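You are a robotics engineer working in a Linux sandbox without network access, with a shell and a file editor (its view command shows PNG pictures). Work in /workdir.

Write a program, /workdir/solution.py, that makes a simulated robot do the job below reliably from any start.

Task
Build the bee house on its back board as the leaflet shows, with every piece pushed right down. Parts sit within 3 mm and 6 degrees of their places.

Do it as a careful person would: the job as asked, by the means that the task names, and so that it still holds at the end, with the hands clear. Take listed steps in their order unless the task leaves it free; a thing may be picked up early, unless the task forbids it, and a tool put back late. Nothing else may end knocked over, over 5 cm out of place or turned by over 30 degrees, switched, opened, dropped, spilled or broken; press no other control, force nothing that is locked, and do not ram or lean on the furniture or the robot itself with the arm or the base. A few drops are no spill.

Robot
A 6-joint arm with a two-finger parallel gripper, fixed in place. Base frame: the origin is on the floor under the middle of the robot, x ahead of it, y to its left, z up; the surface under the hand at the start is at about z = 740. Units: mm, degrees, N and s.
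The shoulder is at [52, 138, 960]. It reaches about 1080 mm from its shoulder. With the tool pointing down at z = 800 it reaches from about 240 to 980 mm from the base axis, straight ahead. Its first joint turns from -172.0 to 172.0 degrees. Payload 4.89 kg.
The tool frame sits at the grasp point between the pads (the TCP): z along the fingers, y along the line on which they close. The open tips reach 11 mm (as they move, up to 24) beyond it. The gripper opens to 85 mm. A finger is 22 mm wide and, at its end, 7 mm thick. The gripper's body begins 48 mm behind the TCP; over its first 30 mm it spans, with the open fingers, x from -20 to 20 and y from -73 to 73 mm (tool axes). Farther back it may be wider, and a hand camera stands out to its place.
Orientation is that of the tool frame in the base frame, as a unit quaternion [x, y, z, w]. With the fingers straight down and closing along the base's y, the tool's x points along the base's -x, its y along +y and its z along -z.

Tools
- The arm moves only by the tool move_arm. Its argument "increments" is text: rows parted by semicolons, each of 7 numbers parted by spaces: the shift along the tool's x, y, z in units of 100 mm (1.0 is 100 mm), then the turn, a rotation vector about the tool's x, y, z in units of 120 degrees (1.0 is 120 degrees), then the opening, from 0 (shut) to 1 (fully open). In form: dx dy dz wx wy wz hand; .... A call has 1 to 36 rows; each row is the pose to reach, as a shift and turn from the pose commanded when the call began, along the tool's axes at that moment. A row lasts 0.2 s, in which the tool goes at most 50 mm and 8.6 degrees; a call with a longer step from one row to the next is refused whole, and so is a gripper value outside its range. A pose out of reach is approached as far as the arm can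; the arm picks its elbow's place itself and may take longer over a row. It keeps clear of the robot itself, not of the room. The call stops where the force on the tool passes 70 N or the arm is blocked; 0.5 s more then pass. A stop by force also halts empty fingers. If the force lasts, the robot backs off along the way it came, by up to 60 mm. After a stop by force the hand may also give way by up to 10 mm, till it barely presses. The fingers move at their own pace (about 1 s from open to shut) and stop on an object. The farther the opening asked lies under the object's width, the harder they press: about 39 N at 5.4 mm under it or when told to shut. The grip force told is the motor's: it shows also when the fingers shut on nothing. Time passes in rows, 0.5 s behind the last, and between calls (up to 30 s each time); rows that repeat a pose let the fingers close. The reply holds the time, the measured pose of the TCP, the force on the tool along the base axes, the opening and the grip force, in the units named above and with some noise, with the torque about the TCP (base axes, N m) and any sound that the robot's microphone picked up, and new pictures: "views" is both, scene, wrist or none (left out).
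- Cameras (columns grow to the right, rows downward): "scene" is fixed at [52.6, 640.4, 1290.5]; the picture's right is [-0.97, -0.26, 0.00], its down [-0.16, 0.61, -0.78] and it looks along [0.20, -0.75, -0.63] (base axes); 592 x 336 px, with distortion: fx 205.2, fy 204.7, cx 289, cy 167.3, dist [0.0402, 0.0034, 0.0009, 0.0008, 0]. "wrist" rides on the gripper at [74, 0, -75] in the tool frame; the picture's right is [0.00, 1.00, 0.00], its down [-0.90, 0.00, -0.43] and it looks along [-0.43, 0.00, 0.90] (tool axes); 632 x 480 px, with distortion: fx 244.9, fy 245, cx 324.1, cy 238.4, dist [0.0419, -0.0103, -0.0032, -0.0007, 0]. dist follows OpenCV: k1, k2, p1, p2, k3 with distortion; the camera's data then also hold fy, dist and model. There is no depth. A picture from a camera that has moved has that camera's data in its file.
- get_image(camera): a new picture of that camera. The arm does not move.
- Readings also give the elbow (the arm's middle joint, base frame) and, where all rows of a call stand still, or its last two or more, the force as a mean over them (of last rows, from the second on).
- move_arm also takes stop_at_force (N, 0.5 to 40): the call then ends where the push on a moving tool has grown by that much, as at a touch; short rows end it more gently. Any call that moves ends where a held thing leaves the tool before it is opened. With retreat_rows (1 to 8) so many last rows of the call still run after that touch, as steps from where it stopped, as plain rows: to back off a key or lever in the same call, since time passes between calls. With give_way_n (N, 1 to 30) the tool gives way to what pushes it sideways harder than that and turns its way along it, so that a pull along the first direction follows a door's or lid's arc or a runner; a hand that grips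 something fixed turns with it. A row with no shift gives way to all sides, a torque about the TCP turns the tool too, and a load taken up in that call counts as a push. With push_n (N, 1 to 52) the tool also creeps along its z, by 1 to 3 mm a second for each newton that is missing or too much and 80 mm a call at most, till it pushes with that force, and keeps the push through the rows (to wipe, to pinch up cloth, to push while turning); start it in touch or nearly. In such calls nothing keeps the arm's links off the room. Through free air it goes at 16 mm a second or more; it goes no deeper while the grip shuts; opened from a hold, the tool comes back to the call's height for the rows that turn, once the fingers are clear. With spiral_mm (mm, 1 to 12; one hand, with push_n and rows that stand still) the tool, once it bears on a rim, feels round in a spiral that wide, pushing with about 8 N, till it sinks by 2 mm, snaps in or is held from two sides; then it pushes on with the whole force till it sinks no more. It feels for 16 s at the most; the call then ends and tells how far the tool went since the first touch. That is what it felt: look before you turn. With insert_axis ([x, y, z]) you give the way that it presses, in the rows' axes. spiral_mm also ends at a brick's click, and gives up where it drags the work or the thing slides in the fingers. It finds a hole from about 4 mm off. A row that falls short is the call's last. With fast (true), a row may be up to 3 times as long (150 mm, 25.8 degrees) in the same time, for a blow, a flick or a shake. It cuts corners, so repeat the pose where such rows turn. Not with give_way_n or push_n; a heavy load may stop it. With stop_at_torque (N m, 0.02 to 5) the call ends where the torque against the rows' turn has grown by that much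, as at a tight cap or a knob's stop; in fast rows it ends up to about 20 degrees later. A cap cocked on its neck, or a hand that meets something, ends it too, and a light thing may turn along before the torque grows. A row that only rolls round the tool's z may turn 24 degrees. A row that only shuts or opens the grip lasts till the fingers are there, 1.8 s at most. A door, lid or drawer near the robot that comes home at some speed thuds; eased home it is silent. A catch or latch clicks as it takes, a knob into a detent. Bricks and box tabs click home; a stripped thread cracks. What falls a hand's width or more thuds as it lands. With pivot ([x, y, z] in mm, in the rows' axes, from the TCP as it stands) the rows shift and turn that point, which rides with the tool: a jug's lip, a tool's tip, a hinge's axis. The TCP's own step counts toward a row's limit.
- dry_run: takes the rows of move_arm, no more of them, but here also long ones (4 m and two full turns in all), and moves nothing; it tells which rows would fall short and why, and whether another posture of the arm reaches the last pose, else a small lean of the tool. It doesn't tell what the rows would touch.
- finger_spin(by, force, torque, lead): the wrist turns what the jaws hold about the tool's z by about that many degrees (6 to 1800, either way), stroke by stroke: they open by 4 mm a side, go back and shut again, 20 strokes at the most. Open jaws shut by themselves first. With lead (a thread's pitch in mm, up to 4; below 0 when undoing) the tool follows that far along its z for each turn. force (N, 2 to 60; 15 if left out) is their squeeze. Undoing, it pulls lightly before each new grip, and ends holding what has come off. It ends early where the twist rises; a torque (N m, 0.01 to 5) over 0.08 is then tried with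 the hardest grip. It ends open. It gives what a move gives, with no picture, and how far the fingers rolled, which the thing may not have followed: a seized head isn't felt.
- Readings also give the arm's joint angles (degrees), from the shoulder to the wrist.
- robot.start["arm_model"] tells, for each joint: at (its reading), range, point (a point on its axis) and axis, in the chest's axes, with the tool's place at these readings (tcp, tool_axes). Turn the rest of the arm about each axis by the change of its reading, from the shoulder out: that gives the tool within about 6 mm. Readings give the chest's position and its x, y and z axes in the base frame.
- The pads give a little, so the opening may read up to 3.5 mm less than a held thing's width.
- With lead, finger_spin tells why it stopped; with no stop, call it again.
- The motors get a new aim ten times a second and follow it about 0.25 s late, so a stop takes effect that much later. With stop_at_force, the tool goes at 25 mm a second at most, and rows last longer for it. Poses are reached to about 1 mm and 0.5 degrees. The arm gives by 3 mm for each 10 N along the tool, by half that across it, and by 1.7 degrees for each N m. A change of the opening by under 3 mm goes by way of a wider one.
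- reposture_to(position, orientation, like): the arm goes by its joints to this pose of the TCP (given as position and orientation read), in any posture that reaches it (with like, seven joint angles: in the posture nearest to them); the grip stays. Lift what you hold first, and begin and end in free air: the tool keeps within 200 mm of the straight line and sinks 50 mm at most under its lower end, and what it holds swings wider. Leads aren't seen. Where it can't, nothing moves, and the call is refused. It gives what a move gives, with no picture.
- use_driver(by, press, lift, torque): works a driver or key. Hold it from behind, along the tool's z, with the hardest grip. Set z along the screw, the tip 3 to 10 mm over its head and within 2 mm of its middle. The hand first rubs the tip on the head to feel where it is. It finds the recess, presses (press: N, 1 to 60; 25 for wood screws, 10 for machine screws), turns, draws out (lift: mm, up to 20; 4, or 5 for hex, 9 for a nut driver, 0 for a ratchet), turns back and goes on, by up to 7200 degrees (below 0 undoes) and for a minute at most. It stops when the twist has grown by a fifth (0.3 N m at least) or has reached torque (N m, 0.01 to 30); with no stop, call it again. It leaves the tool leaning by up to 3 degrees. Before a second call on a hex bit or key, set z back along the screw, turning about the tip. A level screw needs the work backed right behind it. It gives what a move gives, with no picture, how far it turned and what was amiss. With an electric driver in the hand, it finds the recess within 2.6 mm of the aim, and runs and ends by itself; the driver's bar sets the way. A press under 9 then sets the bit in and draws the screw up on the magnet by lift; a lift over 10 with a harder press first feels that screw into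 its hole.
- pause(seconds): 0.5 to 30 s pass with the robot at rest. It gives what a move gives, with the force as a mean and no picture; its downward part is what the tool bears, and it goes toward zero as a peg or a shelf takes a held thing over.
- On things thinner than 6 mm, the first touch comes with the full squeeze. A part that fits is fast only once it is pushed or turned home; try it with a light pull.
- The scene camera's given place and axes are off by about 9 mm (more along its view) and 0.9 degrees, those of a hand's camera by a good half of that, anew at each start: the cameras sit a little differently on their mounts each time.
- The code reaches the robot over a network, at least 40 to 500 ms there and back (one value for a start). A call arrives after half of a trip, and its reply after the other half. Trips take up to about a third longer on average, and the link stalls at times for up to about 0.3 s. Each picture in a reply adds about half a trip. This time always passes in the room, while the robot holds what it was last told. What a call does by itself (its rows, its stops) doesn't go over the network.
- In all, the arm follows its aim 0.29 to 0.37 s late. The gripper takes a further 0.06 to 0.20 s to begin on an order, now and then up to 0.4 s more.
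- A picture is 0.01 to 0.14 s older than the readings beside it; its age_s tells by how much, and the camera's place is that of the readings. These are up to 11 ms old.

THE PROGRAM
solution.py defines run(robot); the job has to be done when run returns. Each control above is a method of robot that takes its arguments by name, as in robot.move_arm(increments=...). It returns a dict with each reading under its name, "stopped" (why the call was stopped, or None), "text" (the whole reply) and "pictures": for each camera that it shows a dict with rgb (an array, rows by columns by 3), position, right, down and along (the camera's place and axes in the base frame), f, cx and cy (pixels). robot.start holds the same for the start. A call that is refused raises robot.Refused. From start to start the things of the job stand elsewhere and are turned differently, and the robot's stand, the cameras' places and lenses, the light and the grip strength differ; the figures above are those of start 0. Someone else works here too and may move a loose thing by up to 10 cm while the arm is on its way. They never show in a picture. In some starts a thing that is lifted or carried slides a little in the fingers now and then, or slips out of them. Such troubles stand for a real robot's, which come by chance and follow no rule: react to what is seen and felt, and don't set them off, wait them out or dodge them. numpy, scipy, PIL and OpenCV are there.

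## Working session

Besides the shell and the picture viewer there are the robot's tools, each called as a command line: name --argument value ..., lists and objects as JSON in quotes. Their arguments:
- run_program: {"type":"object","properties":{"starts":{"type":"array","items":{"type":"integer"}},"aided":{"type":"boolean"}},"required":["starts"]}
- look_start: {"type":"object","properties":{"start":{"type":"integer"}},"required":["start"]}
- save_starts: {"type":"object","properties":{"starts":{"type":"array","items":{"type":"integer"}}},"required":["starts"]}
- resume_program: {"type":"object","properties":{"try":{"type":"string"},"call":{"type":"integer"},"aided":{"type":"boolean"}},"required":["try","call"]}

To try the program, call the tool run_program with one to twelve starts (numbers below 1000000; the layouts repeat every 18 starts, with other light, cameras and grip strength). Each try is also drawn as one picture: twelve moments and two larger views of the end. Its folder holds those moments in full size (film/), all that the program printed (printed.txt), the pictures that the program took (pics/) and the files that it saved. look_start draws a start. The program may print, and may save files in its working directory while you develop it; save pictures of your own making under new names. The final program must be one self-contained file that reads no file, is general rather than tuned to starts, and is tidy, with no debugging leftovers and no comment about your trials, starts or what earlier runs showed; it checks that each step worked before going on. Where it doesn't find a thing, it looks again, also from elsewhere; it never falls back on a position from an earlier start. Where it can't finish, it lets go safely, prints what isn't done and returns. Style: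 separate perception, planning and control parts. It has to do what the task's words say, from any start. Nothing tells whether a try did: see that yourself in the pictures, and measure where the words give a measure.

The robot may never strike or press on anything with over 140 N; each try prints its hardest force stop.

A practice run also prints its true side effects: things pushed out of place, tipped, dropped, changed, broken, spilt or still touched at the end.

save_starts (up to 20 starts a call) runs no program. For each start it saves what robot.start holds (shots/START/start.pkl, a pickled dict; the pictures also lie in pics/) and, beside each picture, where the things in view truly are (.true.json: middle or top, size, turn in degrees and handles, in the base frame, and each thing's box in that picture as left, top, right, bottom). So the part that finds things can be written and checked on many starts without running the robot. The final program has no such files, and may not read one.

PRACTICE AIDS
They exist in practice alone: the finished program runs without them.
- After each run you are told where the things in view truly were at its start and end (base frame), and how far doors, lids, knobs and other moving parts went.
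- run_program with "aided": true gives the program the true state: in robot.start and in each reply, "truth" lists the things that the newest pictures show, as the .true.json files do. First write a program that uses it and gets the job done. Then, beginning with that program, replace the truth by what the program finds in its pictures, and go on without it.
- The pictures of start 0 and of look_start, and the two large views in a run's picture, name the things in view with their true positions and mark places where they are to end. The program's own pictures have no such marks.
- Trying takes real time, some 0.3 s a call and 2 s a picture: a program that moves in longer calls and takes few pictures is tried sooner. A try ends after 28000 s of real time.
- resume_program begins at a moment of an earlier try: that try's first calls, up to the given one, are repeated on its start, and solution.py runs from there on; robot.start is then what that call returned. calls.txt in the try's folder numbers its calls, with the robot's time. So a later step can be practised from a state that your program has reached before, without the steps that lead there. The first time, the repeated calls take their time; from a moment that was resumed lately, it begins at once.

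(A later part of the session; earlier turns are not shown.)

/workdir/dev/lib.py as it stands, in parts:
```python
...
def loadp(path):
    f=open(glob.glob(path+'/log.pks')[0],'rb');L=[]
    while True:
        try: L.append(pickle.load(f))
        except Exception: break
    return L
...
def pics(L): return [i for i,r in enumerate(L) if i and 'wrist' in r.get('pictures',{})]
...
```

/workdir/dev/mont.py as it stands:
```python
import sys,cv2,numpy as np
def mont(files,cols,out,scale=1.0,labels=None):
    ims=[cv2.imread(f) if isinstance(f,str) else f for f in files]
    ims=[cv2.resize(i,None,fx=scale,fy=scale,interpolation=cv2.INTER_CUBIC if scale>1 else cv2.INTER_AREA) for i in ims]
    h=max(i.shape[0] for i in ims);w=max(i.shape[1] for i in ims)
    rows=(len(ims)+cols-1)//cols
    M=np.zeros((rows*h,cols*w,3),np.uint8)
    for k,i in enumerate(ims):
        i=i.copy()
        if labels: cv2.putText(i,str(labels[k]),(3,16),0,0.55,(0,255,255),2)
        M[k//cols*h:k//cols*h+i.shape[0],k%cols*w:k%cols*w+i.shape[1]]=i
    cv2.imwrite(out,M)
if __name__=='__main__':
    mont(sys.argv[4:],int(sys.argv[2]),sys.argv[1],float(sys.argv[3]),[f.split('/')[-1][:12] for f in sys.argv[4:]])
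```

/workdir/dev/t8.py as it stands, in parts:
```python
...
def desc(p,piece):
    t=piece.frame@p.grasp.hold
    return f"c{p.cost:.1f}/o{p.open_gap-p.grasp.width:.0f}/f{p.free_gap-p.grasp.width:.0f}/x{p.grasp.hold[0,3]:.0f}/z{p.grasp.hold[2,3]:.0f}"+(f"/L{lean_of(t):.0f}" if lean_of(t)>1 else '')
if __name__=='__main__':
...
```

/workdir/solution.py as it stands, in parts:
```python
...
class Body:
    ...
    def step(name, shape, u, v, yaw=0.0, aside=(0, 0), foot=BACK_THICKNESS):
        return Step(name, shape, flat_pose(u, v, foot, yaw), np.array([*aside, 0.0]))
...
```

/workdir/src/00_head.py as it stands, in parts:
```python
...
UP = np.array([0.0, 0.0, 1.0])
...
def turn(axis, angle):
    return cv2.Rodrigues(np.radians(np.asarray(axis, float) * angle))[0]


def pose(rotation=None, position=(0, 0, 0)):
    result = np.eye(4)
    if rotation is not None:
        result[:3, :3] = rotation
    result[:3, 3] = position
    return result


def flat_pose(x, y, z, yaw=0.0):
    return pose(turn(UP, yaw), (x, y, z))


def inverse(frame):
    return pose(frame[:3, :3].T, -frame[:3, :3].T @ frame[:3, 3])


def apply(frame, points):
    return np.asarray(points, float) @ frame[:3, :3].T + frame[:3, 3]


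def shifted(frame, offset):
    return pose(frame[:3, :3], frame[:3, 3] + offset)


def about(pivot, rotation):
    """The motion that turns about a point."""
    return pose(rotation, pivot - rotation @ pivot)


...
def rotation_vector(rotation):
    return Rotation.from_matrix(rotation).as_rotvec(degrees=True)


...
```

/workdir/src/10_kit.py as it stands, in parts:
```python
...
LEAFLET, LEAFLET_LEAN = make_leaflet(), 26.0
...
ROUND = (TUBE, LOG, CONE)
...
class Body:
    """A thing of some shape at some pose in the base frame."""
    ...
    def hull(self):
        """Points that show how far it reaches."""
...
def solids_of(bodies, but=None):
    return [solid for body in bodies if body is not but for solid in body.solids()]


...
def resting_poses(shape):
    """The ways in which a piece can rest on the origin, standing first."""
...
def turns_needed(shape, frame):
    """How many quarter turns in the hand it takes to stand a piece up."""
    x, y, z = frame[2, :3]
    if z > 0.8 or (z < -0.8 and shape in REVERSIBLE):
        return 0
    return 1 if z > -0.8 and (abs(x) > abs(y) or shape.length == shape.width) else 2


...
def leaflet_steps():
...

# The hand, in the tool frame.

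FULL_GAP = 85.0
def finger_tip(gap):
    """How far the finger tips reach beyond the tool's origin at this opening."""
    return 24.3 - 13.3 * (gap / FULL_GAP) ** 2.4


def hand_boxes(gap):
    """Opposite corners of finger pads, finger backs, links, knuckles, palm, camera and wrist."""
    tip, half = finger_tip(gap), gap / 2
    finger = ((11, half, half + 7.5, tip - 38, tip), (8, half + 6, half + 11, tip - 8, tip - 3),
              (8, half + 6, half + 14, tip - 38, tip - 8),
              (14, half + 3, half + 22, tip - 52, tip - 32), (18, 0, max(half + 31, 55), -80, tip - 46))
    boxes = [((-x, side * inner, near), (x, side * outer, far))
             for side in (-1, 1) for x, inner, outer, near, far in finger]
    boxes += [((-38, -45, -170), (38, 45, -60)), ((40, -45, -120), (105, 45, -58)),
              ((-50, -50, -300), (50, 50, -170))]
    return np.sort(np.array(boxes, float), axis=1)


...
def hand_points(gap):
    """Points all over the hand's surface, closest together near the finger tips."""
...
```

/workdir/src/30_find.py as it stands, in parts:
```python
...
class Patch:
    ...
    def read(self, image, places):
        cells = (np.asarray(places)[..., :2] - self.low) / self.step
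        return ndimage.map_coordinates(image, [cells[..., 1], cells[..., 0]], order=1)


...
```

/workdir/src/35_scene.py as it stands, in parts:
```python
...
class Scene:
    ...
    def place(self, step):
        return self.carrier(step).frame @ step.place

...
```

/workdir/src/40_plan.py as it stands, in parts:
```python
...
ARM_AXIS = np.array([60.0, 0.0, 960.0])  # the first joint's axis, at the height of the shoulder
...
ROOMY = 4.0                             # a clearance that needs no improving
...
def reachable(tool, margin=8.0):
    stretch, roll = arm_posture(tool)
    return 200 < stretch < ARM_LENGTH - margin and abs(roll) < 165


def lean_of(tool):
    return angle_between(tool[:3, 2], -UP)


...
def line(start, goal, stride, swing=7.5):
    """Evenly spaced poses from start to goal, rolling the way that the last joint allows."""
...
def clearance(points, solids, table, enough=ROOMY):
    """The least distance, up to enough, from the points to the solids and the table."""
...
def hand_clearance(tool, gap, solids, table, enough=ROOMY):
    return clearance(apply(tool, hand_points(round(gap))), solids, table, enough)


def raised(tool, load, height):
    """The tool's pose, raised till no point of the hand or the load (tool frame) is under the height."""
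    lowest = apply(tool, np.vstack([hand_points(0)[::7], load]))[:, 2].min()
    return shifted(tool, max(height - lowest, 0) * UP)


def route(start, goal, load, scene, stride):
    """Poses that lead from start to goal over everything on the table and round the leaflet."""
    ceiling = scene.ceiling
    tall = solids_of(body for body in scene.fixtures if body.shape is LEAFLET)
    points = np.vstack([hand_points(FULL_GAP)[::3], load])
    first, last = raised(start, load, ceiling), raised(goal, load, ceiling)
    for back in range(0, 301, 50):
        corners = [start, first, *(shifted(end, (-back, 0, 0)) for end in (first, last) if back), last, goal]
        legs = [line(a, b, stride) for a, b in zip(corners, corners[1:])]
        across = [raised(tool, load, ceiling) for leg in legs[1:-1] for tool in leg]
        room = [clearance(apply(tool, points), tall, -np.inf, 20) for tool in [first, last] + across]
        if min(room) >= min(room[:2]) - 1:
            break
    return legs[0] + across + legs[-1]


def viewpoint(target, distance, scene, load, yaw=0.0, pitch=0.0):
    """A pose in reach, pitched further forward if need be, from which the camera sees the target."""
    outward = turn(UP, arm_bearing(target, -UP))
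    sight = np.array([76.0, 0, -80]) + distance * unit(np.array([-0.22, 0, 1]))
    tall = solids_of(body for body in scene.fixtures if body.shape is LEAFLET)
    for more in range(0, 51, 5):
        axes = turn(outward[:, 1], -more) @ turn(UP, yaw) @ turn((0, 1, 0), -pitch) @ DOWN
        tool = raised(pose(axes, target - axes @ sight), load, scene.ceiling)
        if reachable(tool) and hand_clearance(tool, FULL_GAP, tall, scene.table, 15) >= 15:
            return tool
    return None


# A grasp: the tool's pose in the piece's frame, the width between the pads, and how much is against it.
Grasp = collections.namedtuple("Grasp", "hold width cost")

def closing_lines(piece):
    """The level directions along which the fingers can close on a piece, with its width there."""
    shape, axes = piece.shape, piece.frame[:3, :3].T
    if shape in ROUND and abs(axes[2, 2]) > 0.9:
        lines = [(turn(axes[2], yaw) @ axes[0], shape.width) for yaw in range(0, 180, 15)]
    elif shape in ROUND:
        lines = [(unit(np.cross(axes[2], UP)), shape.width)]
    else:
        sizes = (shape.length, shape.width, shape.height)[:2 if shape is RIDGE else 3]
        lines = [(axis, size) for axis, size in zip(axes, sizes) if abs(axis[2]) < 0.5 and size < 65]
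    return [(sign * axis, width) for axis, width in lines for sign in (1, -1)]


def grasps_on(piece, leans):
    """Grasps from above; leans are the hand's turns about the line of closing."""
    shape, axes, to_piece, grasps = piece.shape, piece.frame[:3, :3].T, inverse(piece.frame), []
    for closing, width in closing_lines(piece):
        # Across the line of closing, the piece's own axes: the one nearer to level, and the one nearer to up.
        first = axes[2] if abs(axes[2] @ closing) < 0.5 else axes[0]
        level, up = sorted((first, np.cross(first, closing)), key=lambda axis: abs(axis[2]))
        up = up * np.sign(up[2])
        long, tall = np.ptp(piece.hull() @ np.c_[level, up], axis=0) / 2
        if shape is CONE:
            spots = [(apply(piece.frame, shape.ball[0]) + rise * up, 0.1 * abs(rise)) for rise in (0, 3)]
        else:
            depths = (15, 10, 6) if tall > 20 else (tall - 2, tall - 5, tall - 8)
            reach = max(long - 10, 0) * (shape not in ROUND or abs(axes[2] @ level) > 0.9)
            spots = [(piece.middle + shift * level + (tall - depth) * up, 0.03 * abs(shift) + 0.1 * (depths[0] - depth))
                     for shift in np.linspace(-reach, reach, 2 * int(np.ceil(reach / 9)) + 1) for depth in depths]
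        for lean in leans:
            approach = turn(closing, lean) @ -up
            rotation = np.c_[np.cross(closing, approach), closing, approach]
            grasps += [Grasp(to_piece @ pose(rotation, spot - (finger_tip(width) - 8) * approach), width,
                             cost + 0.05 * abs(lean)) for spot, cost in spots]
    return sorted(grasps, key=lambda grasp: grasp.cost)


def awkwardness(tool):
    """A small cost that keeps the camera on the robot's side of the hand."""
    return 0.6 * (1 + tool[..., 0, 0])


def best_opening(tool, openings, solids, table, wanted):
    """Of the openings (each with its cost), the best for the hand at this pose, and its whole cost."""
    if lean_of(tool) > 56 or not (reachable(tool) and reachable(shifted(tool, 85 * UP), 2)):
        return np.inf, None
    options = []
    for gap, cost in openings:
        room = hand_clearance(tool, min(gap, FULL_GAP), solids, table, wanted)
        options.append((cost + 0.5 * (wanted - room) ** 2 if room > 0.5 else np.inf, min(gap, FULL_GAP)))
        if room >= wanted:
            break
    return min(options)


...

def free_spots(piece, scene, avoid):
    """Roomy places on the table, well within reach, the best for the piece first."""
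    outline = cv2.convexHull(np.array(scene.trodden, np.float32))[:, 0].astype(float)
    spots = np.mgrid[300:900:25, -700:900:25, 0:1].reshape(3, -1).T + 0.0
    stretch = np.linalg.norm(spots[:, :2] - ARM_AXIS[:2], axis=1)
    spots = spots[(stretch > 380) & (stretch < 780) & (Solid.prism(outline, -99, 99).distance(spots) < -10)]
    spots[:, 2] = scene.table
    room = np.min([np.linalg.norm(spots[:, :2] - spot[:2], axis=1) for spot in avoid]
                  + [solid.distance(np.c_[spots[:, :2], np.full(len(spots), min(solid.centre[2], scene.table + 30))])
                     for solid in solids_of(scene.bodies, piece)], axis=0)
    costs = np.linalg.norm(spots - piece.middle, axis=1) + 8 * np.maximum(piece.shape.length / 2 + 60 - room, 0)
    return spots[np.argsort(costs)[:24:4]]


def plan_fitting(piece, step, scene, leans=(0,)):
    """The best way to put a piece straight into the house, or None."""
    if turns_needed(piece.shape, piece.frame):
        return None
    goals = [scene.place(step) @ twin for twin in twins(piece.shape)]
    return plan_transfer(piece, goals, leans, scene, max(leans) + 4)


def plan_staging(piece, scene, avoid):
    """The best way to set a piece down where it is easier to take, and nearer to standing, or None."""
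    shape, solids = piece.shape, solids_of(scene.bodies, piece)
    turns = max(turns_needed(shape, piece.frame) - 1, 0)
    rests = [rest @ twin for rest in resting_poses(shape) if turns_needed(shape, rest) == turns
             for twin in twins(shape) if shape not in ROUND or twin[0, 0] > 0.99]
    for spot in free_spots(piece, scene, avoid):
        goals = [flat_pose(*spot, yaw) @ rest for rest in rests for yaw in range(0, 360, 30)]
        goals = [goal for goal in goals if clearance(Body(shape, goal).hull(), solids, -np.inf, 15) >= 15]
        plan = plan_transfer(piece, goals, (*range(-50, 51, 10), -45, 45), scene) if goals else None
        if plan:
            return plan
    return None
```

View /workdir/start0/pics/000_scene.png

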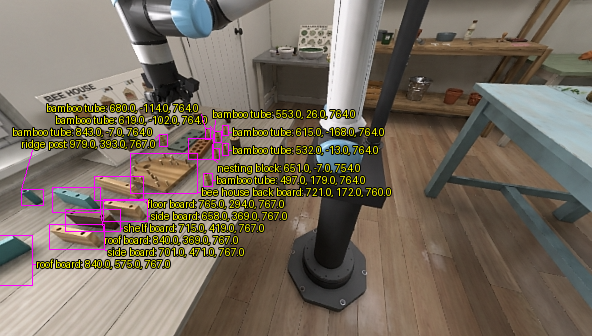

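View /workdir/runs/008_start23/film.png

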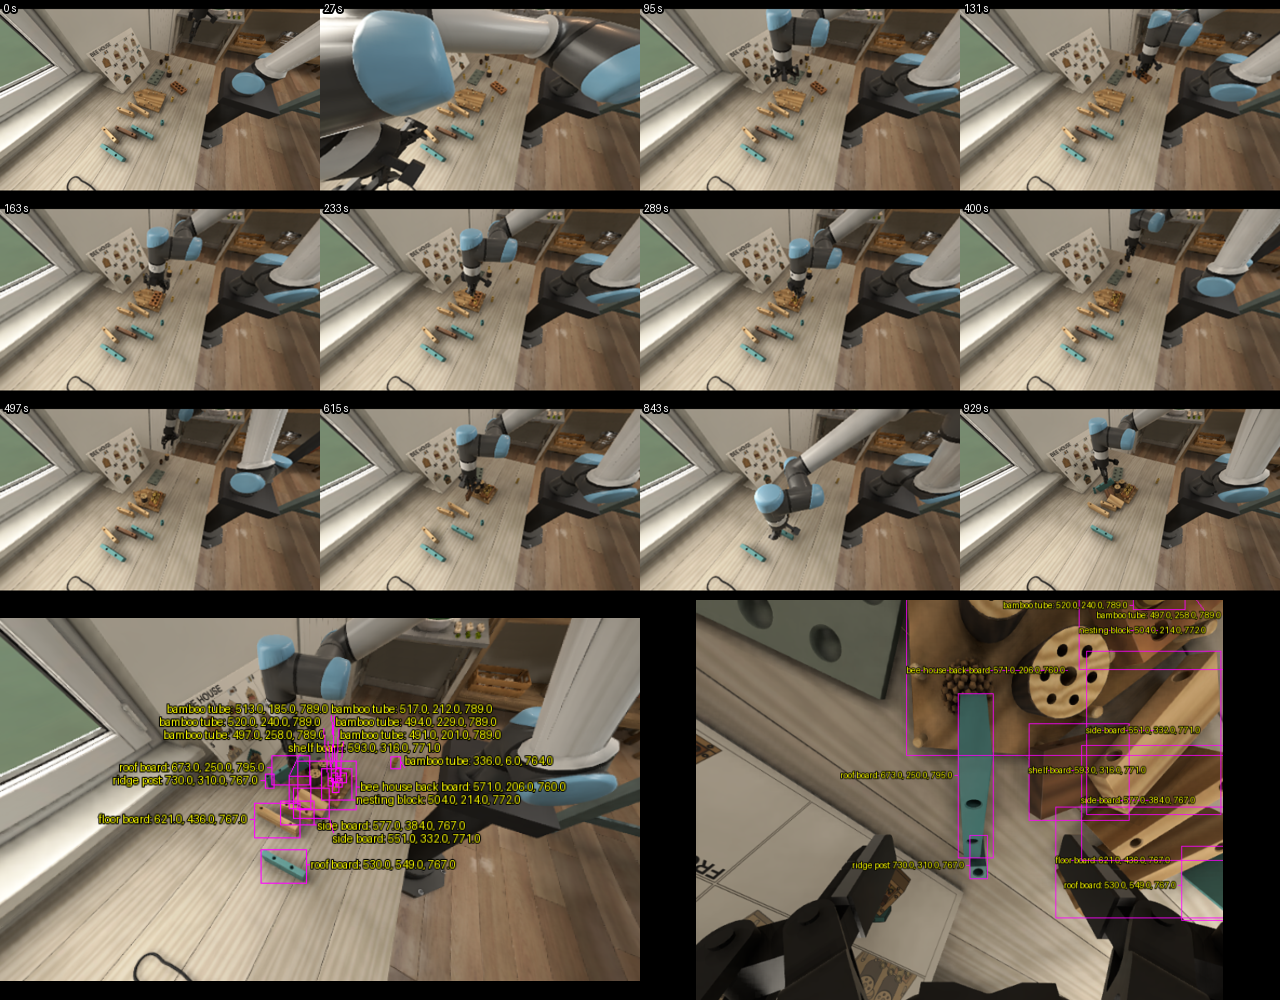

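```bash
cd /workdir; grep -E '#|stopped|spiral' runs/008_start21/trace.txt | grep -vE 'look1|look2|take|push 10|push 35' | cut -c1-170 | sed -n 1,200p | tail -120
```

```text
   # down1 [ 0.46 -0.07 26.06]
206 t=382.1 move n=3 {'push_n': 20, 'spiral_mm': 4} p=[523.8, 272.3, 810.2] F=[0.0, -0.8, 1.3] gap=17.1 g=24.2 stopped in row 3: it sank and bears again, or is held from 
   # spiral [ 0.76  1.13 -3.24]
   # push 20 [ 0.76  1.13 -3.34]
   # placed [0.25 0.02 2.51] [ 0.11 -0.2   0.02] 0.4005524861878453
   # ===== bamboo tube 6
   # plan [776.31 -71.93 740.44] [ 0.  0. 55.] 41.6 27.6 0.3017509338866318
   # in hand [ 0.13  0.   55.26] [-1.61  0.09 56.78] [ 0.38 -0.49 -0.01] 0.9616858237547893
   # back [0.74 0.09 0.  ] -0.1844177228363577 0.8580347448425621
   # in hand [ 0.  0. 55.] [-1.16  0.36 55.52] [-0.19 -1.22  0.01] 0.8045977011494253
   # over [ 0.03  0.09 30.76]
231 t=423.4 move n=12 {'stop_at_force': 6} p=[548.8, 257.2, 819.8] F=[0.8, 0.3, 0.8] gap=17.1 g=23.5 stopped in row 11: the force on the tool changed by as much as was as
   # down1 [ 0.03 -0.01  6.36]
   # push 20 [ 0.83 -0.31  3.16]
   # placed [-5.47  1.78 -3.82] [ 1.92 11.43 -0.22] 0.5574712643678159
   # ===== bamboo tube 7
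   # plan [393.51 296.24 740.44] [ 0.  0. 55.] 41.6 27.6 0.3314398877322598
   # in hand [ 0.39  0.   54.66] [-0.23  0.07 54.09] [ 1.08 -0.74 -0.03] 0.7302904564315352
   # back [-0.07  0.38  0.  ] 0.11623950172867126 0.8561788274989455
   # in hand [ 0.  0. 55.] [-0.14  0.54 54.83] [-0.29 -0.6   0.01] 0.8345070422535211
   # over [-0.02  0.1  30.36]
261 t=468.1 move n=12 {'stop_at_force': 6} p=[523.7, 243.7, 819.2] F=[-0.5, -0.4, 0.8] gap=18.0 g=24.2 stopped in row 11: the force on the tool changed by as much as was 
   # down1 [-0.12  0.1   5.76]
   # push 20 [ 0.68  0.3  -2.34]
   # placed [ 0.75 -0.18  4.12] [ 0.46  0.86 -0.1 ] 0.46132596685082866
   # ===== left log
   # plan [369.93 244.76 740.44] [ 0.    0.   47.85] 66 52 0.022010024027938547
   # in hand [ 0.44  0.   47.46] [ 1.18  0.24 46.05] [ 0.26 -0.14  0.04] 0.9804964539007092
   # back [ 0.47 -0.05  0.  ] -0.06500353459676944 0.7963709677419354
   # in hand [ 0.    0.   47.85] [ 1.03 -0.   45.73] [ 0.05 -0.28  0.07] 0.9539007092198581
   # over [-0.71  0.01 24.91]
291 t=513.9 move n=10 {'stop_at_force': 6} p=[610.1, 315.7, 805.9] F=[-0.1, -1.1, 1.2] gap=40.3 g=23.7 stopped in row 10: the force on the tool changed by as much as was 
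   # down1 [ 0.09 -0.09 -0.39]
   # push 20 [ 0.89  0.01 -5.39]
   # placed [-0.84  1.08  1.  ] [0.32 0.61 0.15] 0.9768976897689771
   # ===== right log
   # plan [371.36 136.13 740.44] [ 0.    0.   47.85] 66 52 0.084875167727964
   # in hand [-0.62  0.   47.46] [ 0.74  0.11 45.85] [ 0.13 -0.25  0.02] 0.9667250437828372
   # back [0.15 0.09 0.  ] 0.06407335546749948 0.8811973807296535
   # in hand [ 0.    0.   47.85] [ 0.79  0.23 45.67] [ 0.01 -0.3   0.11] 0.9404553415061296
   # over [ 0.12  0.39 24.31]
   # down1 [ 0.12 -0.51 -0.19]
   # push 20 [ 0.92 -0.71 -5.89]
   # placed [-0.59 -1.95  1.26] [-0.14  0.68 -1.21] 0.9851485148514852
   # ===== pine cone
   # no plan
   # ===== shelf
   # plan [709.89 524.49 740.44] [ 0.    0.   64.06] 40 22 2.262211096104805
   # in hand [ 0.35  0.   64.06] [ 0.2  -0.67 66.56] [ 0.63  0.33 -0.13] 0.9999999999999999
   # back [-0.73 -0.29  0.  ] -0.5932842871241348 0.9142578759337441
   # in hand [ 0.    0.   64.06] [-0.18 -0.59 65.98] [1.11 0.17 0.12] 0.9211356466876971
   # over [-0.62  0.43 25.6 ]
351 t=607.0 move n=10 {'stop_at_force': 6} p=[575.3, 284.4, 831.1] F=[1.0, -0.4, 0.1] gap=16.1 g=23.6 stopped in row 8: the force on the tool changed by as much as was as
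   # down1 [-0.22 -0.27  8.6 ]
   # push 20 [ 0.68 -0.07  8.2 ]
   # placed [ 0.41 -0.87 -0.38] [-0.63  0.07 -0.22] 0.9334319526627219
   # ===== floor
   # plan [652.53 434.65 740.44] [-64.     0.    55.06] 40 26 2.518131409305862
   # in hand [64.61  0.   54.99] [65.21 -1.54 55.48] [1.58 0.94 0.13] 0.9620253164556962
   # back [ 0.13 -0.03  0.  ] 0.06889379813993912 0.7953947368421058
   # in hand [64.   -0.   55.06] [63.93  1.47 56.53] [-1.55 -0.89 -0.22] 0.8481012658227848
   # over [-0.06 -0.03 24.8 ]
380 t=653.3 move n=10 {'stop_at_force': 6} p=[497.1, 348.8, 813.2] F=[-0.4, 0.5, 0.8] gap=16.0 g=24.0 stopped in row 10: the force on the tool changed by as much as was a
   # down1 [ 0.14 -0.33 -0.3 ]
   # push 20 [ 0.24 -0.03 -1.8 ]
   # placed [ 0.25  0.02 -1.14] [-0.36  0.29 -0.24] 0.9181669394435352
   # ===== left side
   # plan [577.13 512.08 740.44] [-6.67  0.   55.06] 40 26 0.21939728891410282
   # in hand [-6.26  0.   55.39] [-6.48 -1.57 58.17] [1.42 0.41 0.44] 0.9307958477508651
   # back [0.42 0.54 0.  ] 0.4854903344928232 0.8143939393939394
   # in hand [-6.67 -0.   55.06] [-6.99 -1.28 56.76] [ 1.49 -0.11  0.25] 0.8442906574394463
   # over [ 0.85  0.56 25.3 ]
410 t=697.5 move n=10 {'stop_at_force': 6} p=[553.9, 356.4, 835.7] F=[-0.4, -1.7, -0.2] gap=15.7 g=23.9 stopped in row 3: the force on the tool changed by as much as was 
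   # down1 [ 0.75  0.46 22.2 ]
411 t=702.4 move n=3 {'push_n': 20, 'spiral_mm': 4} p=[554.9, 354.9, 810.5] F=[-0.4, 0.8, 1.2] gap=15.7 g=23.9 stopped in row 3: it sank and bears again, or is held from 
   # spiral [ 1.75 -1.04 -3.  ]
   # push 20 [ 2.05 -0.84 -3.5 ]
   # placed [ 2.59  0.   -1.13] [ 0.81 -0.71 -0.3 ] 0.9299065420560748
   # ===== right side
   # plan [671.21 607.72 740.44] [-6.67  0.   55.06] 40 26 0.2657526907949759
   # in hand [-6.19  0.   55.11] [-6.72 -0.19 57.22] [0.17 0.34 0.52] 0.9322033898305084
   # back [ 0.45 -2.83  0.  ] 0.3086946996497204 0.855072463768116
   # in hand [-6.67  0.   55.06] [-6.68 -0.02 55.95] [0.39 0.08 0.44] 0.8269896193771626
   # over [ 0.72 -0.16 25.2 ]
441 t=747.9 move n=10 {'stop_at_force': 6} p=[554.7, 213.9, 833.6] F=[-0.5, 0.1, -0.8] gap=16.1 g=23.5 stopped in row 5: the force on the tool changed by as much as was a
   # down1 [ 0.22  0.44 20.1 ]
442 t=767.7 move n=3 {'push_n': 20, 'spiral_mm': 4} p=[554.6, 214.4, 811.4] F=[0.0, 3.1, 7.1] gap=16.1 g=23.2  the tool went since the first touch: [0.3, 0.2, -1.9]
   # spiral [ 0.12  0.94 -2.1 ]
   # push 20 [ 0.32  0.54 -2.8 ]
   # placed [ 1.2   2.23 -1.27] [ 1.11 -1.03 -0.78] 0.8663522012578616
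   # ===== ridge post
   # plan [798.38 415.39 740.44] [ 0.    0.   55.06] 40 26 0.23985387338778233
   # in hand [-0.16  0.   54.96] [-1.61  0.53 56.34] [-0.26 -0.54 -2.7 ] 0.9206349206349206
   # back [0.55 2.26 0.  ] -0.959677264655312 0.8757170172084129
   # in hand [ 0.    0.   55.06] [-1.94  0.3  56.53] [-0.23 -0.7  -1.43] 0.9180327868852459
   # over [-0.56 -0.45 24.6 ]
472 t=812.1 move n=10 {'stop_at_force': 6} p=[709.1, 283.0, 813.2] F=[-0.6, -0.5, 0.7] gap=15.8 g=23.7 stopped in row 10: the force on the tool changed by as much as was 
   # down1 [ 0.34 -0.45 -0.3 ]
   # push 20 [ 0.84 -0.35 -5.5 ]
   # placed [ 0.31 -1.73 -3.08] [-0.25  0.35  1.16] 0.904153354632588
   # ===== left roof
   # plan [478.48 429.92 740.44] [ 0.    0.   55.06] 40 26 0.2201858758654906
   # in hand [ 0.05  0.   55.16] [ 0.2  -0.13 57.2 ] [0.13 0.71 0.04] 0.9999999999999999
   # back [0.14 0.02 0.  ] 0.158458747493043 0.8366863905325442
   # in hand [ 0.    0.   55.06] [ 0.13 -1.68 56.85] [1.81 0.24 0.11] 0.9211356466876971
   # over [ 0.54 -0.4  25.  ]
501 t=857.7 move n=10 {'stop_at_force': 6} p=[657.2, 336.3, 813.7] F=[-0.1, -0.6, 1.0] gap=15.9 g=23.6 stopped in row 10: the force on the tool changed by as much as was 
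   # down1 [0.04 0.   0.2 ]
   # push 20 [ 0.24  0.4  -0.8 ]
   # placed [-0.22  2.99 -0.81] [1.81 0.01 0.07] 0.9299719887955182
   # ===== right roof
   # plan [696.68 703.49 740.44] [-42.5    0.    55.06] 40 26 2.429312753996903
   # in hand [-42.82   0.    54.88] [-44.19  -0.15  57.26] [-0.07  0.67 -0.07] 0.9166666666666666
   # back [0.41 0.12 0.  ] 0.048212997926114554 0.8879492600422833
   # in hand [-42.5   -0.    55.06] [-43.15  -0.31  55.69] [-0.03  0.78  0.51] 0.8333333333333334
   # over [-0.47  0.25 25.5 ]
531 t=907.4 move n=10 {'stop_at_force': 6} p=[687.3, 262.6, 813.3] F=[0.9, 0.8, 0.1] gap=16.0 g=23.6 stopped in row 10: the force on the tool changed by as much as was as
   # down1 [ 0.03  0.05 -0.2 ]
   # push 20 [ 0.33 -0.05 -1.  ]
   # placed [ 2.35  1.26 -2.3 ] [ 0.89 -0.75  0.08] 0.9626865671641791
```

```bash
cd /workdir; python3 - <<'E'
exec(open('dev/lib.py').read())
L=loadp('runs/008_start21')
for n in (206,231,442,351): print(n,L[n]['stopped'],'\n',L[n]['text'],'\n',[k for k in L[n]])
print(L[0]['truth'][0])
print(len(pics(L)))
E
cat runs/008_start21/printed.txt | head -30; head -5 runs/008_start21/calls.txt | cut -c1-200
```

```text
206 stopped in row 3: it sank and bears again, or is held from two sides; the commanded pose is now the measured one 
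 time: 382.1
position: [523.8, 272.3, 810.2]
orientation: [-0.501, 0.865, 0.002, 0.0]
ft_force: [0.0, -0.8, 1.3]
mean force: [-1.4, -1.19, 6.87]
ft_torque: [-0.04, -0.04, -0.03]
finger_gap: 17.1
grasp_force: 24.2
joint angles: [15.9, 23.1, 0.0, 116.5, 139.5, 89.8, -44.3]
elbow: [219.9, 51.4, 1350.0]
joints allow a turn about the tool's z of: [220.0, -130.0]
the tool went since the first touch: [0.5, 0.8, -29.3]
chest position: [-0.0, -0.1, 960.0]
chest axes: [[1.0, 0.0, 0.0], [0.0, 1.0, 0.0], [0.0, 0.0, 1.0]]
stopped in row 3: it sank and bears again, or is held from two sides; the commanded pose is now the measured one 
 ['stopped', 'text', 'time', 'position', 'orientation', 'ft_force', 'mean force', 'ft_torque', 'finger_gap', 'grasp_force', 'joint angles', 'elbow', "joints allow a turn about the tool's z of", 'the tool went since the first touch', 'chest position', 'chest axes', 'stopped in row 3', 'truth', 'pictures', 'n']
231 stopped in row 11: the force on the tool changed by as much as was asked; the commanded pose now lies on the row's line, as far along as the tool got 
 time: 423.4
position: [548.8, 257.2, 819.8]
orientation: [0.497, 0.868, 0.0, 0.002]
ft_force: [0.8, 0.3, 0.8]
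ft_torque: [0.0, 0.02, -0.01]
finger_gap: 17.1
grasp_force: 23.5
joint angles: [13.8, 23.5, 0.0, 113.8, 137.5, 90.2, 73.4]
elbow: [225.1, 48.7, 1348.3]
joints allow a turn about the tool's z of: [100.0, -240.0]
chest position: [0.1, 0.0, 959.9]
chest axes: [[1.0, 0.0, 0.0], [0.0, 1.0, 0.0], [0.0, 0.0, 1.0]]
stopped in row 11: the force on the tool changed by as much as was asked; the commanded pose now lies on the row's line, as far along as the tool got 
 ['stopped', 'text', 'time', 'position', 'orientation', 'ft_force', 'ft_torque', 'finger_gap', 'grasp_force', 'joint angles', 'elbow', "joints allow a turn about the tool's z of", 'chest position', 'chest axes', 'stopped in row 11', 'truth', 'pictures', 'n']
442 None 
 time: 767.7
position: [554.6, 214.4, 811.4]
orientation: [0.0, 1.0, 0.003, 0.001]
ft_force: [0.0, 3.1, 7.1]
mean force: [-0.74, 0.54, 6.49]
ft_torque: [0.07, 0.14, -0.05]
finger_gap: 16.1
grasp_force: 23.2
joint angles: [8.9, 23.1, 0.0, 116.4, 139.6, 89.8, 8.9]
elbow: [223.1, 33.0, 1352.3]
joints allow a turn about the tool's z of: [160.0, -180.0]
the tool went since the first touch: [0.3, 0.2, -1.9]
chest position: [-0.1, -0.1, 960.0]
chest axes: [[1.0, 0.0, 0.0001], [0.0, 1.0, 0.0], [-0.0001, 0.0, 1.0]] 
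 ['stopped', 'text', 'time', 'position', 'orientation', 'ft_force', 'mean force', 'ft_torque', 'finger_gap', 'grasp_force', 'joint angles', 'elbow', "joints allow a turn about the tool's z of", 'the tool went since the first touch', 'chest position', 'chest axes', 'truth', 'pictures', 'n']
351 stopped in row 8: the force on the tool changed by as much as was asked; the commanded pose now lies on the row's line, as far along as the tool got 
 time: 607.0
position: [575.3, 284.4, 831.1]
orientation: [0.71, 0.705, -0.001, -0.003]
ft_force: [1.0, -0.4, 0.1]
ft_torque: [-0.01, -0.01, 0.03]
finger_gap: 16.1
grasp_force: 23.6
joint angles: [15.6, 26.2, 0.0, 106.9, 132.9, 89.7, 106.0]
elbow: [237.5, 59.9, 1339.6]
joints allow a turn about the tool's z of: [70.0, -280.0]
chest position: [0.0, -0.0, 960.0]
chest axes: [[1.0, 0.0, 0.0], [0.0, 1.0, 0.0], [0.0, 0.0, 1.0]]
stopped in row 8: the force on the tool changed by as much as was asked; the commanded pose now lies on the row's line, as far along as the tool got 
 ['stopped', 'text', 'time', 'position', 'orientation', 'ft_force', 'ft_torque', 'finger_gap', 'grasp_force', 'joint angles', 'elbow', "joints allow a turn about the tool's z of", 'chest position', 'chest axes', 'stopped in row 8', 'truth', 'pictures', 'n']
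{'name': 'bee house back board', 'centre': [600.0, 285.0, 760.0], 'size': [156.0, 230.0, 40.0], 'yaw': -90.0, 'tilt': 0, 'foot_top_z': [740.0, 780.0]}
139
1 3.2 s move_arm
2 4.3 s move_arm
3 6.6 s move_arm
4 7.6 s move_arm
5 10.1 s move_arm
```

View /workdir/runs/008_start21/film.png

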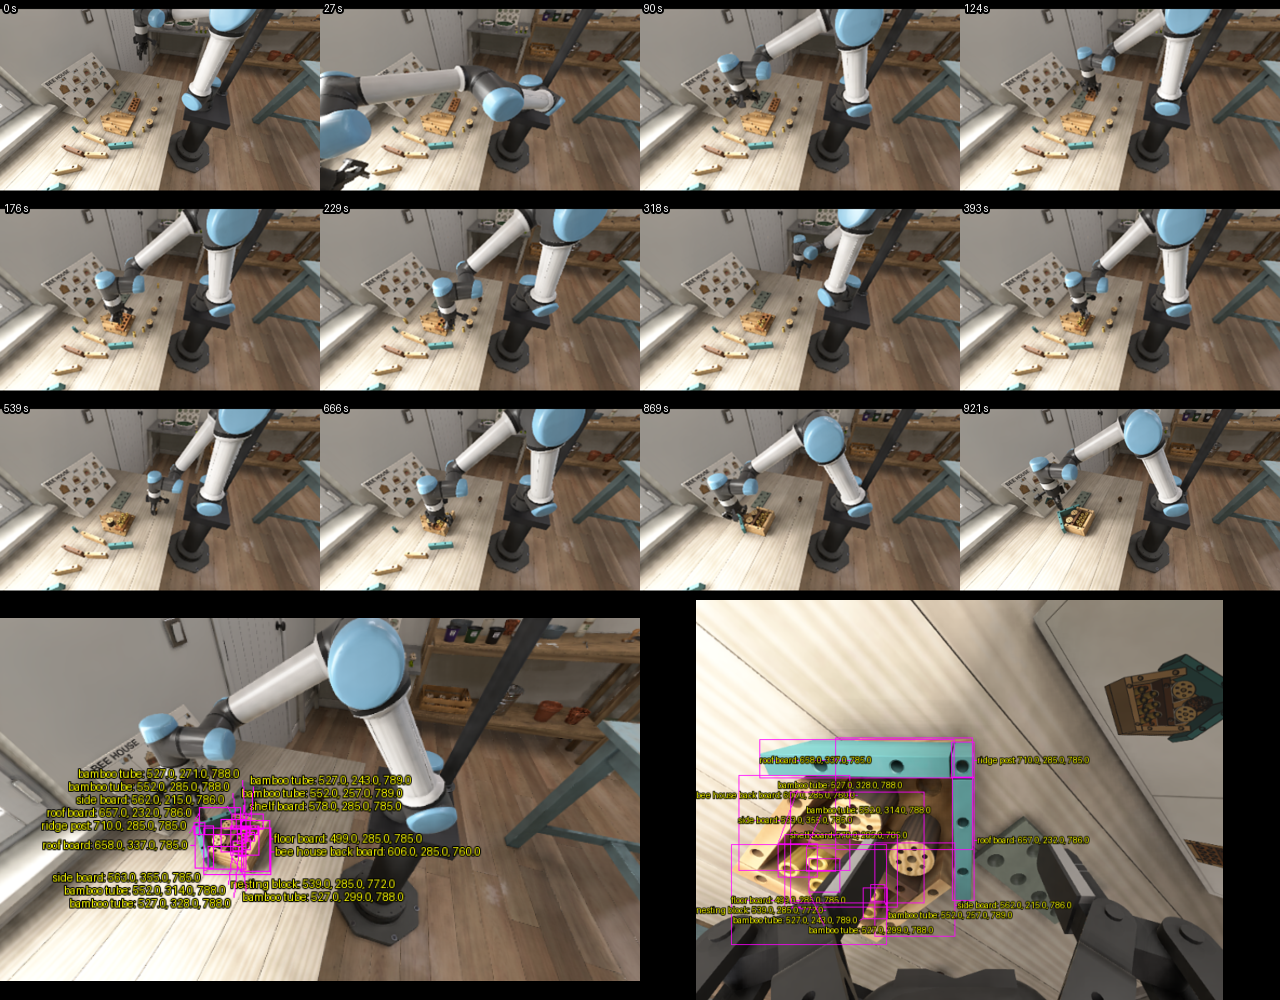

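```bash
cd /workdir; cp -r src dev/src_bak1; python3 - <<'E'
import re
p='src/10_kit.py'; s=open(p).read()
s=s.replace("""              (14, half + 3, half + 22, tip - 52, tip - 32), (18, 0, max(half + 31, 55), -80, tip - 46))""",
"""              (14, half + 3, half + 22, tip - 52, tip - 32), (18, 0, half + 31, -50, tip - 46),
              (18, 0, 62 + 0.26 * half, -85, -45))""")
s=s.replace("""def hand_boxes(gap):""","""def hand_boxes(gap):""")
s=s.replace("""# The hand, in the tool frame.
""","""STEPS = leaflet_steps()


# The hand, in the tool frame.
""")
open(p,'w').write(s)

p='src/40_plan.py'; s=open(p).read()
s=s.replace("return 200 < stretch","return 150 < stretch")
i=s.index("def raised("); j=s.index("def viewpoint(")
s=s[:i]+'''def raised(tool, load, height):
    """The tool's pose, raised till no point of the hand or the load (tool frame) is under the height."""
    lowest = apply(tool, np.vstack([hand_points(0)[::7], load]))[:, 2].min()
    return shifted(tool, max(height - lowest, 0) * UP)


def route(start, goal, load, scene, stride):
    """Poses that lead from start to goal over everything on the table and round the leaflet."""
    def eased(poses):
        return poses[:-1] + line(([start] + poses)[-2], poses[-1], 14)

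    ceiling = scene.ceiling
    tall = solids_of(body for body in scene.fixtures if body.shape is LEAFLET)
    points = np.vstack([hand_points(FULL_GAP)[::3], load])
    first, last = raised(start, load, ceiling), raised(goal, load, ceiling)
    for back in range(0, 301, 50):
        corners = [first, *(shifted(end, (-back, 0, 0)) for end in (first, last) if back), last]
        across = [raised(tool, load, ceiling) for a, b in zip(corners, corners[1:]) for tool in line(a, b, stride)]
        room = [clearance(apply(tool, points), tall, -np.inf, 20) for tool in [first, last] + across]
        if min(room) >= min(room[:2]) - 1:
            break
    rise = line(start, first, 12) + [first] if first[2, 3] > start[2, 3] + 5 else []
    return eased(rise + across) + (line(last, goal, 12) if last[2, 3] > goal[2, 3] else [])


'''+s[j:]
i=s.index("# A grasp:"); j=s.index("def closing_lines")
s=s[:i]+'''# A grasp: the tool's pose in the piece's frame before and after the fingers close, and the width between them.
Grasp = collections.namedtuple("Grasp", "take hold width cost")
# A release: the pose that the piece goes to, how far over it the fingers let go, and their opening there.
Release = collections.namedtuple("Release", "goal short gap cost")
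Transfer = collections.namedtuple("Transfer", "piece grasp gap release cost")


'''+s[j:]
s=s.replace('''def grasps_on(piece, leans):
    """Grasps from above; leans are the hand's turns about the line of closing."""''','''def grasps_on(piece, leans=(0,), tips=(0,)):
    """Grasps from above, the best first.

    Leans are the hand's turns about the line of closing. Tips are its turns across that line, which
    the piece follows as the fingers close.
    """''')
i=s.index("        for lean in leans:\n            approach"); j=s.index("def awkwardness")
s=s[:i]+'''        for lean, tip, (spot, cost) in itertools.product(leans, tips, spots):
            approach = turn(closing, lean) @ -up
            hold = pose(np.c_[np.cross(closing, approach), closing, approach],
                        spot - (finger_tip(width) - 8) * approach)
            grasps.append(Grasp(to_piece @ about(spot, turn(level, tip)) @ hold, to_piece @ hold, width,
                                cost + 0.05 * abs(lean)))
    return sorted(grasps, key=lambda grasp: grasp.cost)


'''+s[j:]
i=s.index("def best_opening"); j=s.index("def free_spots")
s=s[:i]+'''def best_opening(tool, width, spares, solids, table, wanted):
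    """Of the spare openings (each with its cost), the best for the hand at this pose: its cost and gap."""
    if lean_of(tool) > 56 or not (reachable(tool) and reachable(shifted(tool, 85 * UP), 2)):
        return np.inf, None
    if hand_clearance(tool, width, (), table) < 1:
        return np.inf, None
    options = []
    for spare, cost in spares:
        gap = min(width + spare, FULL_GAP)
        room = hand_clearance(tool, gap, solids, table, wanted)
        options.append((cost + 0.5 * (wanted - room) ** 2 if room > 0.5 else np.inf, gap))
        if room >= wanted:
            break
    return min(options)


class Destination:
    """The poses at one of which a piece is to be let go. On pegs it may be let go a little short."""

    def __init__(self, goals, solids, table, most_lean, shorts=(0,)):
        self.goals, self.solids, self.table = np.array(goals), solids, table
        self.most_lean, self.shorts, self.openings = most_lean, shorts, {}

    @classmethod
    def in_house(cls, step, piece, scene, most_lean):
        goals = [scene.place(step) @ twin for twin in twins(step.shape)]
        return cls(goals, solids_of(scene.bodies, piece), scene.table, most_lean,
                   (0, 0.35 * step.entry, 0.55 * step.entry))

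    @classmethod
    def on_table(cls, spot, piece, scene, turns):
        """Poses at a spot from which the piece stands after so many turns in the hand."""
        shape, solids = piece.shape, solids_of(scene.bodies, piece)
        rests = [rest @ twin for rest in resting_poses(shape) if turns_needed(shape, rest) == turns
                 for twin in twins(shape) if shape not in ROUND or twin[0, 0] > 0.99]
        goals = [flat_pose(*spot, yaw) @ rest for rest in rests for yaw in range(0, 360, 30)]
        goals = [goal for goal in goals if clearance(Body(shape, goal).hull(), solids, -np.inf, 15) >= 15]
        return cls(np.reshape(goals, (-1, 4, 4)), solids, scene.table, 56)

    def costs(self, hold):
        puts = self.goals @ hold
        upright = (-puts[:, 2, 2] > np.cos(np.radians(self.most_lean))) & (np.abs(puts[:, 2, 1]) < 0.15)
        return np.where(upright, awkwardness(puts), np.inf)

    def release(self, hold, width, limit=np.inf):
        """The best release, of those that cost less than the limit, for a tool at this pose in the piece's frame."""
        best, costs = None, self.costs(hold)
        for short, index in itertools.product(self.shorts, np.argsort(costs)[:24]):
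            cost = costs[index] + 0.08 * short
            if cost < limit:
                tool = shifted(self.goals[index] @ hold, short * UP)
                key = np.round(tool + 0.0123, 1).tobytes()
                if key not in self.openings:
                    self.openings[key] = best_opening(tool, width, ((10, 0), (6, 0.3), (3.5, 0.8)),
                                                      self.solids, self.table, 2.5)
                more, gap = self.openings[key]
                if cost + more < limit:
                    limit = cost + more
                    best = Release(self.goals[index], short, gap, limit)
        return best


def plan_transfer(piece, grasps, destination, scene):
    """The best way to take a piece and to let it go at the destination, or None."""
    solids, spares = solids_of(scene.bodies), ((24, 0), (16, 0.2), (36, 0.4), (11, 0.8), (7, 2))
    best, least = None, np.inf
    for grasp in grasps:
        take = piece.frame @ grasp.take
        cost = grasp.cost + awkwardness(take)
        if cost + destination.costs(grasp.hold).min(initial=np.inf) < least - 0.1:
            more, gap = best_opening(take, grasp.width, spares, solids, scene.table, ROOMY)
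            release = destination.release(grasp.hold, grasp.width, least - cost - more) if cost + more < least else None
            if release:
                least = cost + more + release.cost
                best = Transfer(piece, grasp, gap, release, least)
    return best


'''+s[j:]
i=s.index("def plan_fitting")
s=s[:i]+'''def plan_fitting(piece, step, scene, leans=(0,)):
    """The best way to put a piece straight into the house, or None."""
    if turns_needed(piece.shape, piece.frame):
        return None
    destination = Destination.in_house(step, piece, scene, max(leans) + 4)
    return plan_transfer(piece, grasps_on(piece, leans), destination, scene)


def plan_staging(piece, scene, avoid):
    """The best way to set a piece down where it is easier to take, and nearer to standing, or None."""
    turns = max(turns_needed(piece.shape, piece.frame) - 1, 0)
    destinations = [Destination.on_table(spot, piece, scene, turns) for spot in free_spots(piece, scene, avoid)]
    far = np.linalg.norm((piece.middle - ARM_AXIS)[:2]) > 850
    for tip in range(0, 46 if far else 1, 9):
        grasps = grasps_on(piece, (*range(-50, 51, 10), -45, 45), {-tip, tip})
        grasps = [grasp for grasp in grasps if reachable(piece.frame @ grasp.take)]
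        for destination in destinations[:2 if far else None]:
            plan = plan_transfer(piece, grasps, destination, scene)
            if plan:
                return plan
    return None
'''
open(p,'w').write(s)

p='dev/t8.py'; s=open(p).read()
s=s.replace("piece.frame@p.grasp.hold","piece.frame@p.grasp.take").replace("p.open_gap","p.gap").replace("p.free_gap","p.release.gap").replace("p.goal","p.release.goal").replace("/z{p.grasp.hold[2,3]:.0f}","/z{p.grasp.hold[2,3]:.0f}/s{p.release.short:.0f}/T{np.linalg.norm(rotation_vector((inverse(p.grasp.hold)@p.grasp.take)[:3,:3])):.0f}")
open(p,'w').write(s)
E
(python3 dev/t8.py 0 1 2 3 4 5 6 7 8 > /tmp/a.txt 2>&1 & python3 dev/t8.py 9 10 11 12 13 14 15 16 17 > /tmp/b.txt 2>&1; wait); cat /tmp/a.txt /tmp/b.txt
```

```text
0 7s shelf:c3.9/o24/f10/x51/z65/s12/T0 floor:c2.6/o24/f10/x-68/z56/s0/T0 ridge post:STAGE[c1.9/o24/f10/x0/z54/s0/T0/L30 [979. 393.]->[700. 400.]]c0.1/o24/f10/x0/z56/s0/T0 right roof:STAGE[c1.4/o24/f10/x-5/z55/s0/T0/L20 [840. 574.]->[700. 425.]]c0.4/o24/f6/x0/z56/s0/T0
1 8s bamboo tube 7:STAGE[c0.5/o24/f10/x-3/z50/s0/T0/L10 [951. 265.]->[600. 275.]]c0.3/o24/f10/x0/z50/s0/T0 shelf:c4.0/o24/f10/x-51/z65/s12/T0 floor:c2.6/o24/f10/x-68/z56/s0/T0 right side:c4.7/o7/f10/x18/z56/s0/T0 ridge post:STAGE[c0.9/o24/f10/x-3/z56/s0/T0/L10 [769. 614.]->[625. 400.]]c0.1/o24/f10/x0/z56/s0/T0
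2 7s bamboo tube 7:STAGE[c1.2/o24/f10/x-0/z49/s0/T0/L20 [897. 465.]->[825. 150.]]c0.3/o24/f10/x0/z50/s0/T0 shelf:c4.0/o24/f10/x-51/z65/s12/T0 floor:c2.6/o24/f10/x68/z56/s0/T0 right side:STAGE[c0.8/o24/f10/x-12/z56/s0/T0/L10 [739. 656.]->[575. 375.]]c0.3/o24/f10/x-9/z56/s0/T0 ridge post:STAGE[c1.1/o24/f10/x-5/z55/s0/T0/L20 [968. 388.]->[825. 150.]]c0.2/o24/f10/x0/z56/s0/T0
3 6s nesting block:c1.1/o24/f10/x0/z27/s0/T0 bamboo tube 1:c0.0/o24/f10/x0/z50/s0/T0 bamboo tube 2:c0.0/o24/f10/x0/z50/s0/T0 bamboo tube 3:c0.3/o24/f10/x0/z50/s0/T0 bamboo tube 4:c0.3/o24/f10/x0/z50/s0/T0 bamboo tube 5:c0.3/o24/f10/x0/z50/s0/T0 bamboo tube 6:c0.3/o24/f10/x0/z50/s0/T0 bamboo tube 7:c0.3/o24/f10/x0/z50/s0/T0 left log:c0.0/o24/f10/x0/z49/s0/T0 right log:c0.2/o24/f10/x0/z49/s0/T0 pine cone:c0.0/o24/f10/x0/z43/s0/T0 shelf:c4.0/o24/f10/x-51/z65/s12/T0 floor:c2.6/o24/f10/x-68/z56/s0/T0 left side:c0.3/o24/f10/x-9/z56/s0/T0 right side:c0.3/o24/f10/x-9/z56/s0/T0 ridge post:c0.2/o24/f10/x0/z56/s0/T0 left roof:c0.5/o24/f6/x0/z56/s0/T0 right roof:c3.1/o24/f10/x-47/z61/s0/T0
4 6s shelf:c4.0/o24/f10/x51/z65/s12/T0 floor:c2.7/o24/f10/x-68/z56/s0/T0 ridge post:STAGE[c2.0/o24/f10/x0/z54/s0/T0/L30 [848. 621.]->[675. 475.]]c0.2/o24/f10/x0/z56/s0/T0 right roof:c2.7/o24/f10/x-39/z61/s0/T0
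5 6s shelf:c4.0/o24/f10/x51/z65/s12/T0 floor:c2.6/o24/f10/x-68/z56/s0/T0
6 6s bamboo tube 7:STAGE[c1.7/o24/f10/x-8/z48/s0/T0/L30 [ 913. -534.]->[ 650. -450.]]c0.3/o24/f10/x0/z50/s0/T0 shelf:c4.2/o24/f10/x51/z65/s12/T0 floor:c2.6/o24/f10/x68/z56/s0/T0
7 6s shelf:c4.2/o16/f10/x-51/z65/s12/T0 floor:c2.6/o24/f10/x68/z56/s0/T0 ridge post:STAGE[c1.7/o24/f10/x8/z54/s0/T0/L30 [903. 570.]->[725. 400.]]c0.2/o24/f10/x0/z56/s0/T0
8 9s shelf:STAGE[c1.6/o24/f10/x22/z55/s0/T0/L20 [949. 458.]->[625.  75.]]c4.0/o24/f10/x-51/z65/s12/T0 floor:c2.6/o24/f10/x68/z56/s0/T0 right side:STAGE[c0.6/o24/f10/x-3/z56/s0/T0/L10 [830. 550.]->[625.  75.]]c0.3/o24/f10/x-9/z56/s0/T0 ridge post:STAGE[c8.8/o7/f10/x-8/z59/s0/T9/L31 [995. 342.]->[675. 125.]]c0.2/o24/f10/x0/z56/s0/T0 right roof:STAGE[c1.7/o24/f10/x8/z54/s0/T9/L31 [800. 652.]->[650. 500.]]c0.5/o24/f6/x0/z56/s0/T0
9 7s shelf:c3.9/o24/f10/x51/z65/s12/T0 floor:c2.7/o16/f10/x-68/z56/s0/T0 right side:STAGE[c1.1/o24/f10/x5/z55/s0/T0/L20 [858. 538.]->[500. 275.]]c0.3/o24/f10/x9/z56/s0/T0
10 6s shelf:c4.2/o24/f10/x-51/z65/s12/T0 floor:c2.6/o24/f10/x68/z56/s0/T0 ridge post:STAGE[c0.5/o24/f10/x-3/z56/s0/T0/L10 [864. 455.]->[750. 350.]]c0.2/o24/f10/x0/z56/s0/T0
11 6s shelf:c3.9/o24/f10/x51/z65/s12/T0 floor:c2.6/o24/f10/x68/z56/s0/T0
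12 6s shelf:c4.0/o24/f10/x51/z65/s12/T0 floor:c2.7/o24/f10/x68/z56/s0/T0 ridge post:STAGE[c0.9/o16/f10/x-0/z56/s0/T0/L10 [643. 709.]->[650. 450.]]c0.2/o24/f10/x0/z56/s0/T0
13 6s shelf:c4.0/o24/f10/x-51/z65/s12/T0 floor:c2.6/o24/f10/x68/z56/s0/T0 right roof:STAGE[c1.9/o24/f10/x16/z54/s0/T0/L30 [785. 669.]->[625. 525.]]c0.5/o24/f6/x0/z56/s0/T0
14 5s shelf:c4.2/o24/f10/x51/z65/s12/T0 floor:c2.6/o24/f10/x68/z56/s0/T0 ridge post:STAGE[c1.7/o24/f10/x0/z54/s0/T0/L30 [917. 504.]->[700. 425.]]c0.1/o24/f10/x0/z56/s0/T0 right roof:STAGE[c1.5/o24/f10/x-21/z55/s0/T0/L20 [783. 669.]->[675. 475.]]c0.5/o24/f6/x0/z56/s0/T0
15 5s shelf:c4.0/o24/f10/x51/z65/s12/T0 floor:c2.6/o24/f10/x68/z56/s0/T0
16 5s shelf:c3.9/o24/f10/x51/z65/s12/T0 floor:c2.6/o24/f10/x68/z56/s0/T0
17 9s shelf:c4.1/o16/f10/x-51/z65/s12/T0 floor:c2.5/o24/f10/x68/z56/s0/T0 right side:STAGE[c1.1/o24/f10/x-5/z55/s0/T0/L20 [849. 578.]->[825. 150.]]c0.3/o24/f10/x-9/z56/s0/T0 ridge post:STAGE[c1.8/o24/f10/x-8/z54/s0/T0/L30 [954. 447.]->[800. 175.]]c0.1/o24/f10/x0/z56/s0/T0 right roof:STAGE[c0.2/o24/f10/x0/z56/s0/T36/L36 [810. 737.]->[650. 500.]]c0.4/o24/f6/x0/z56/s0/T0
```

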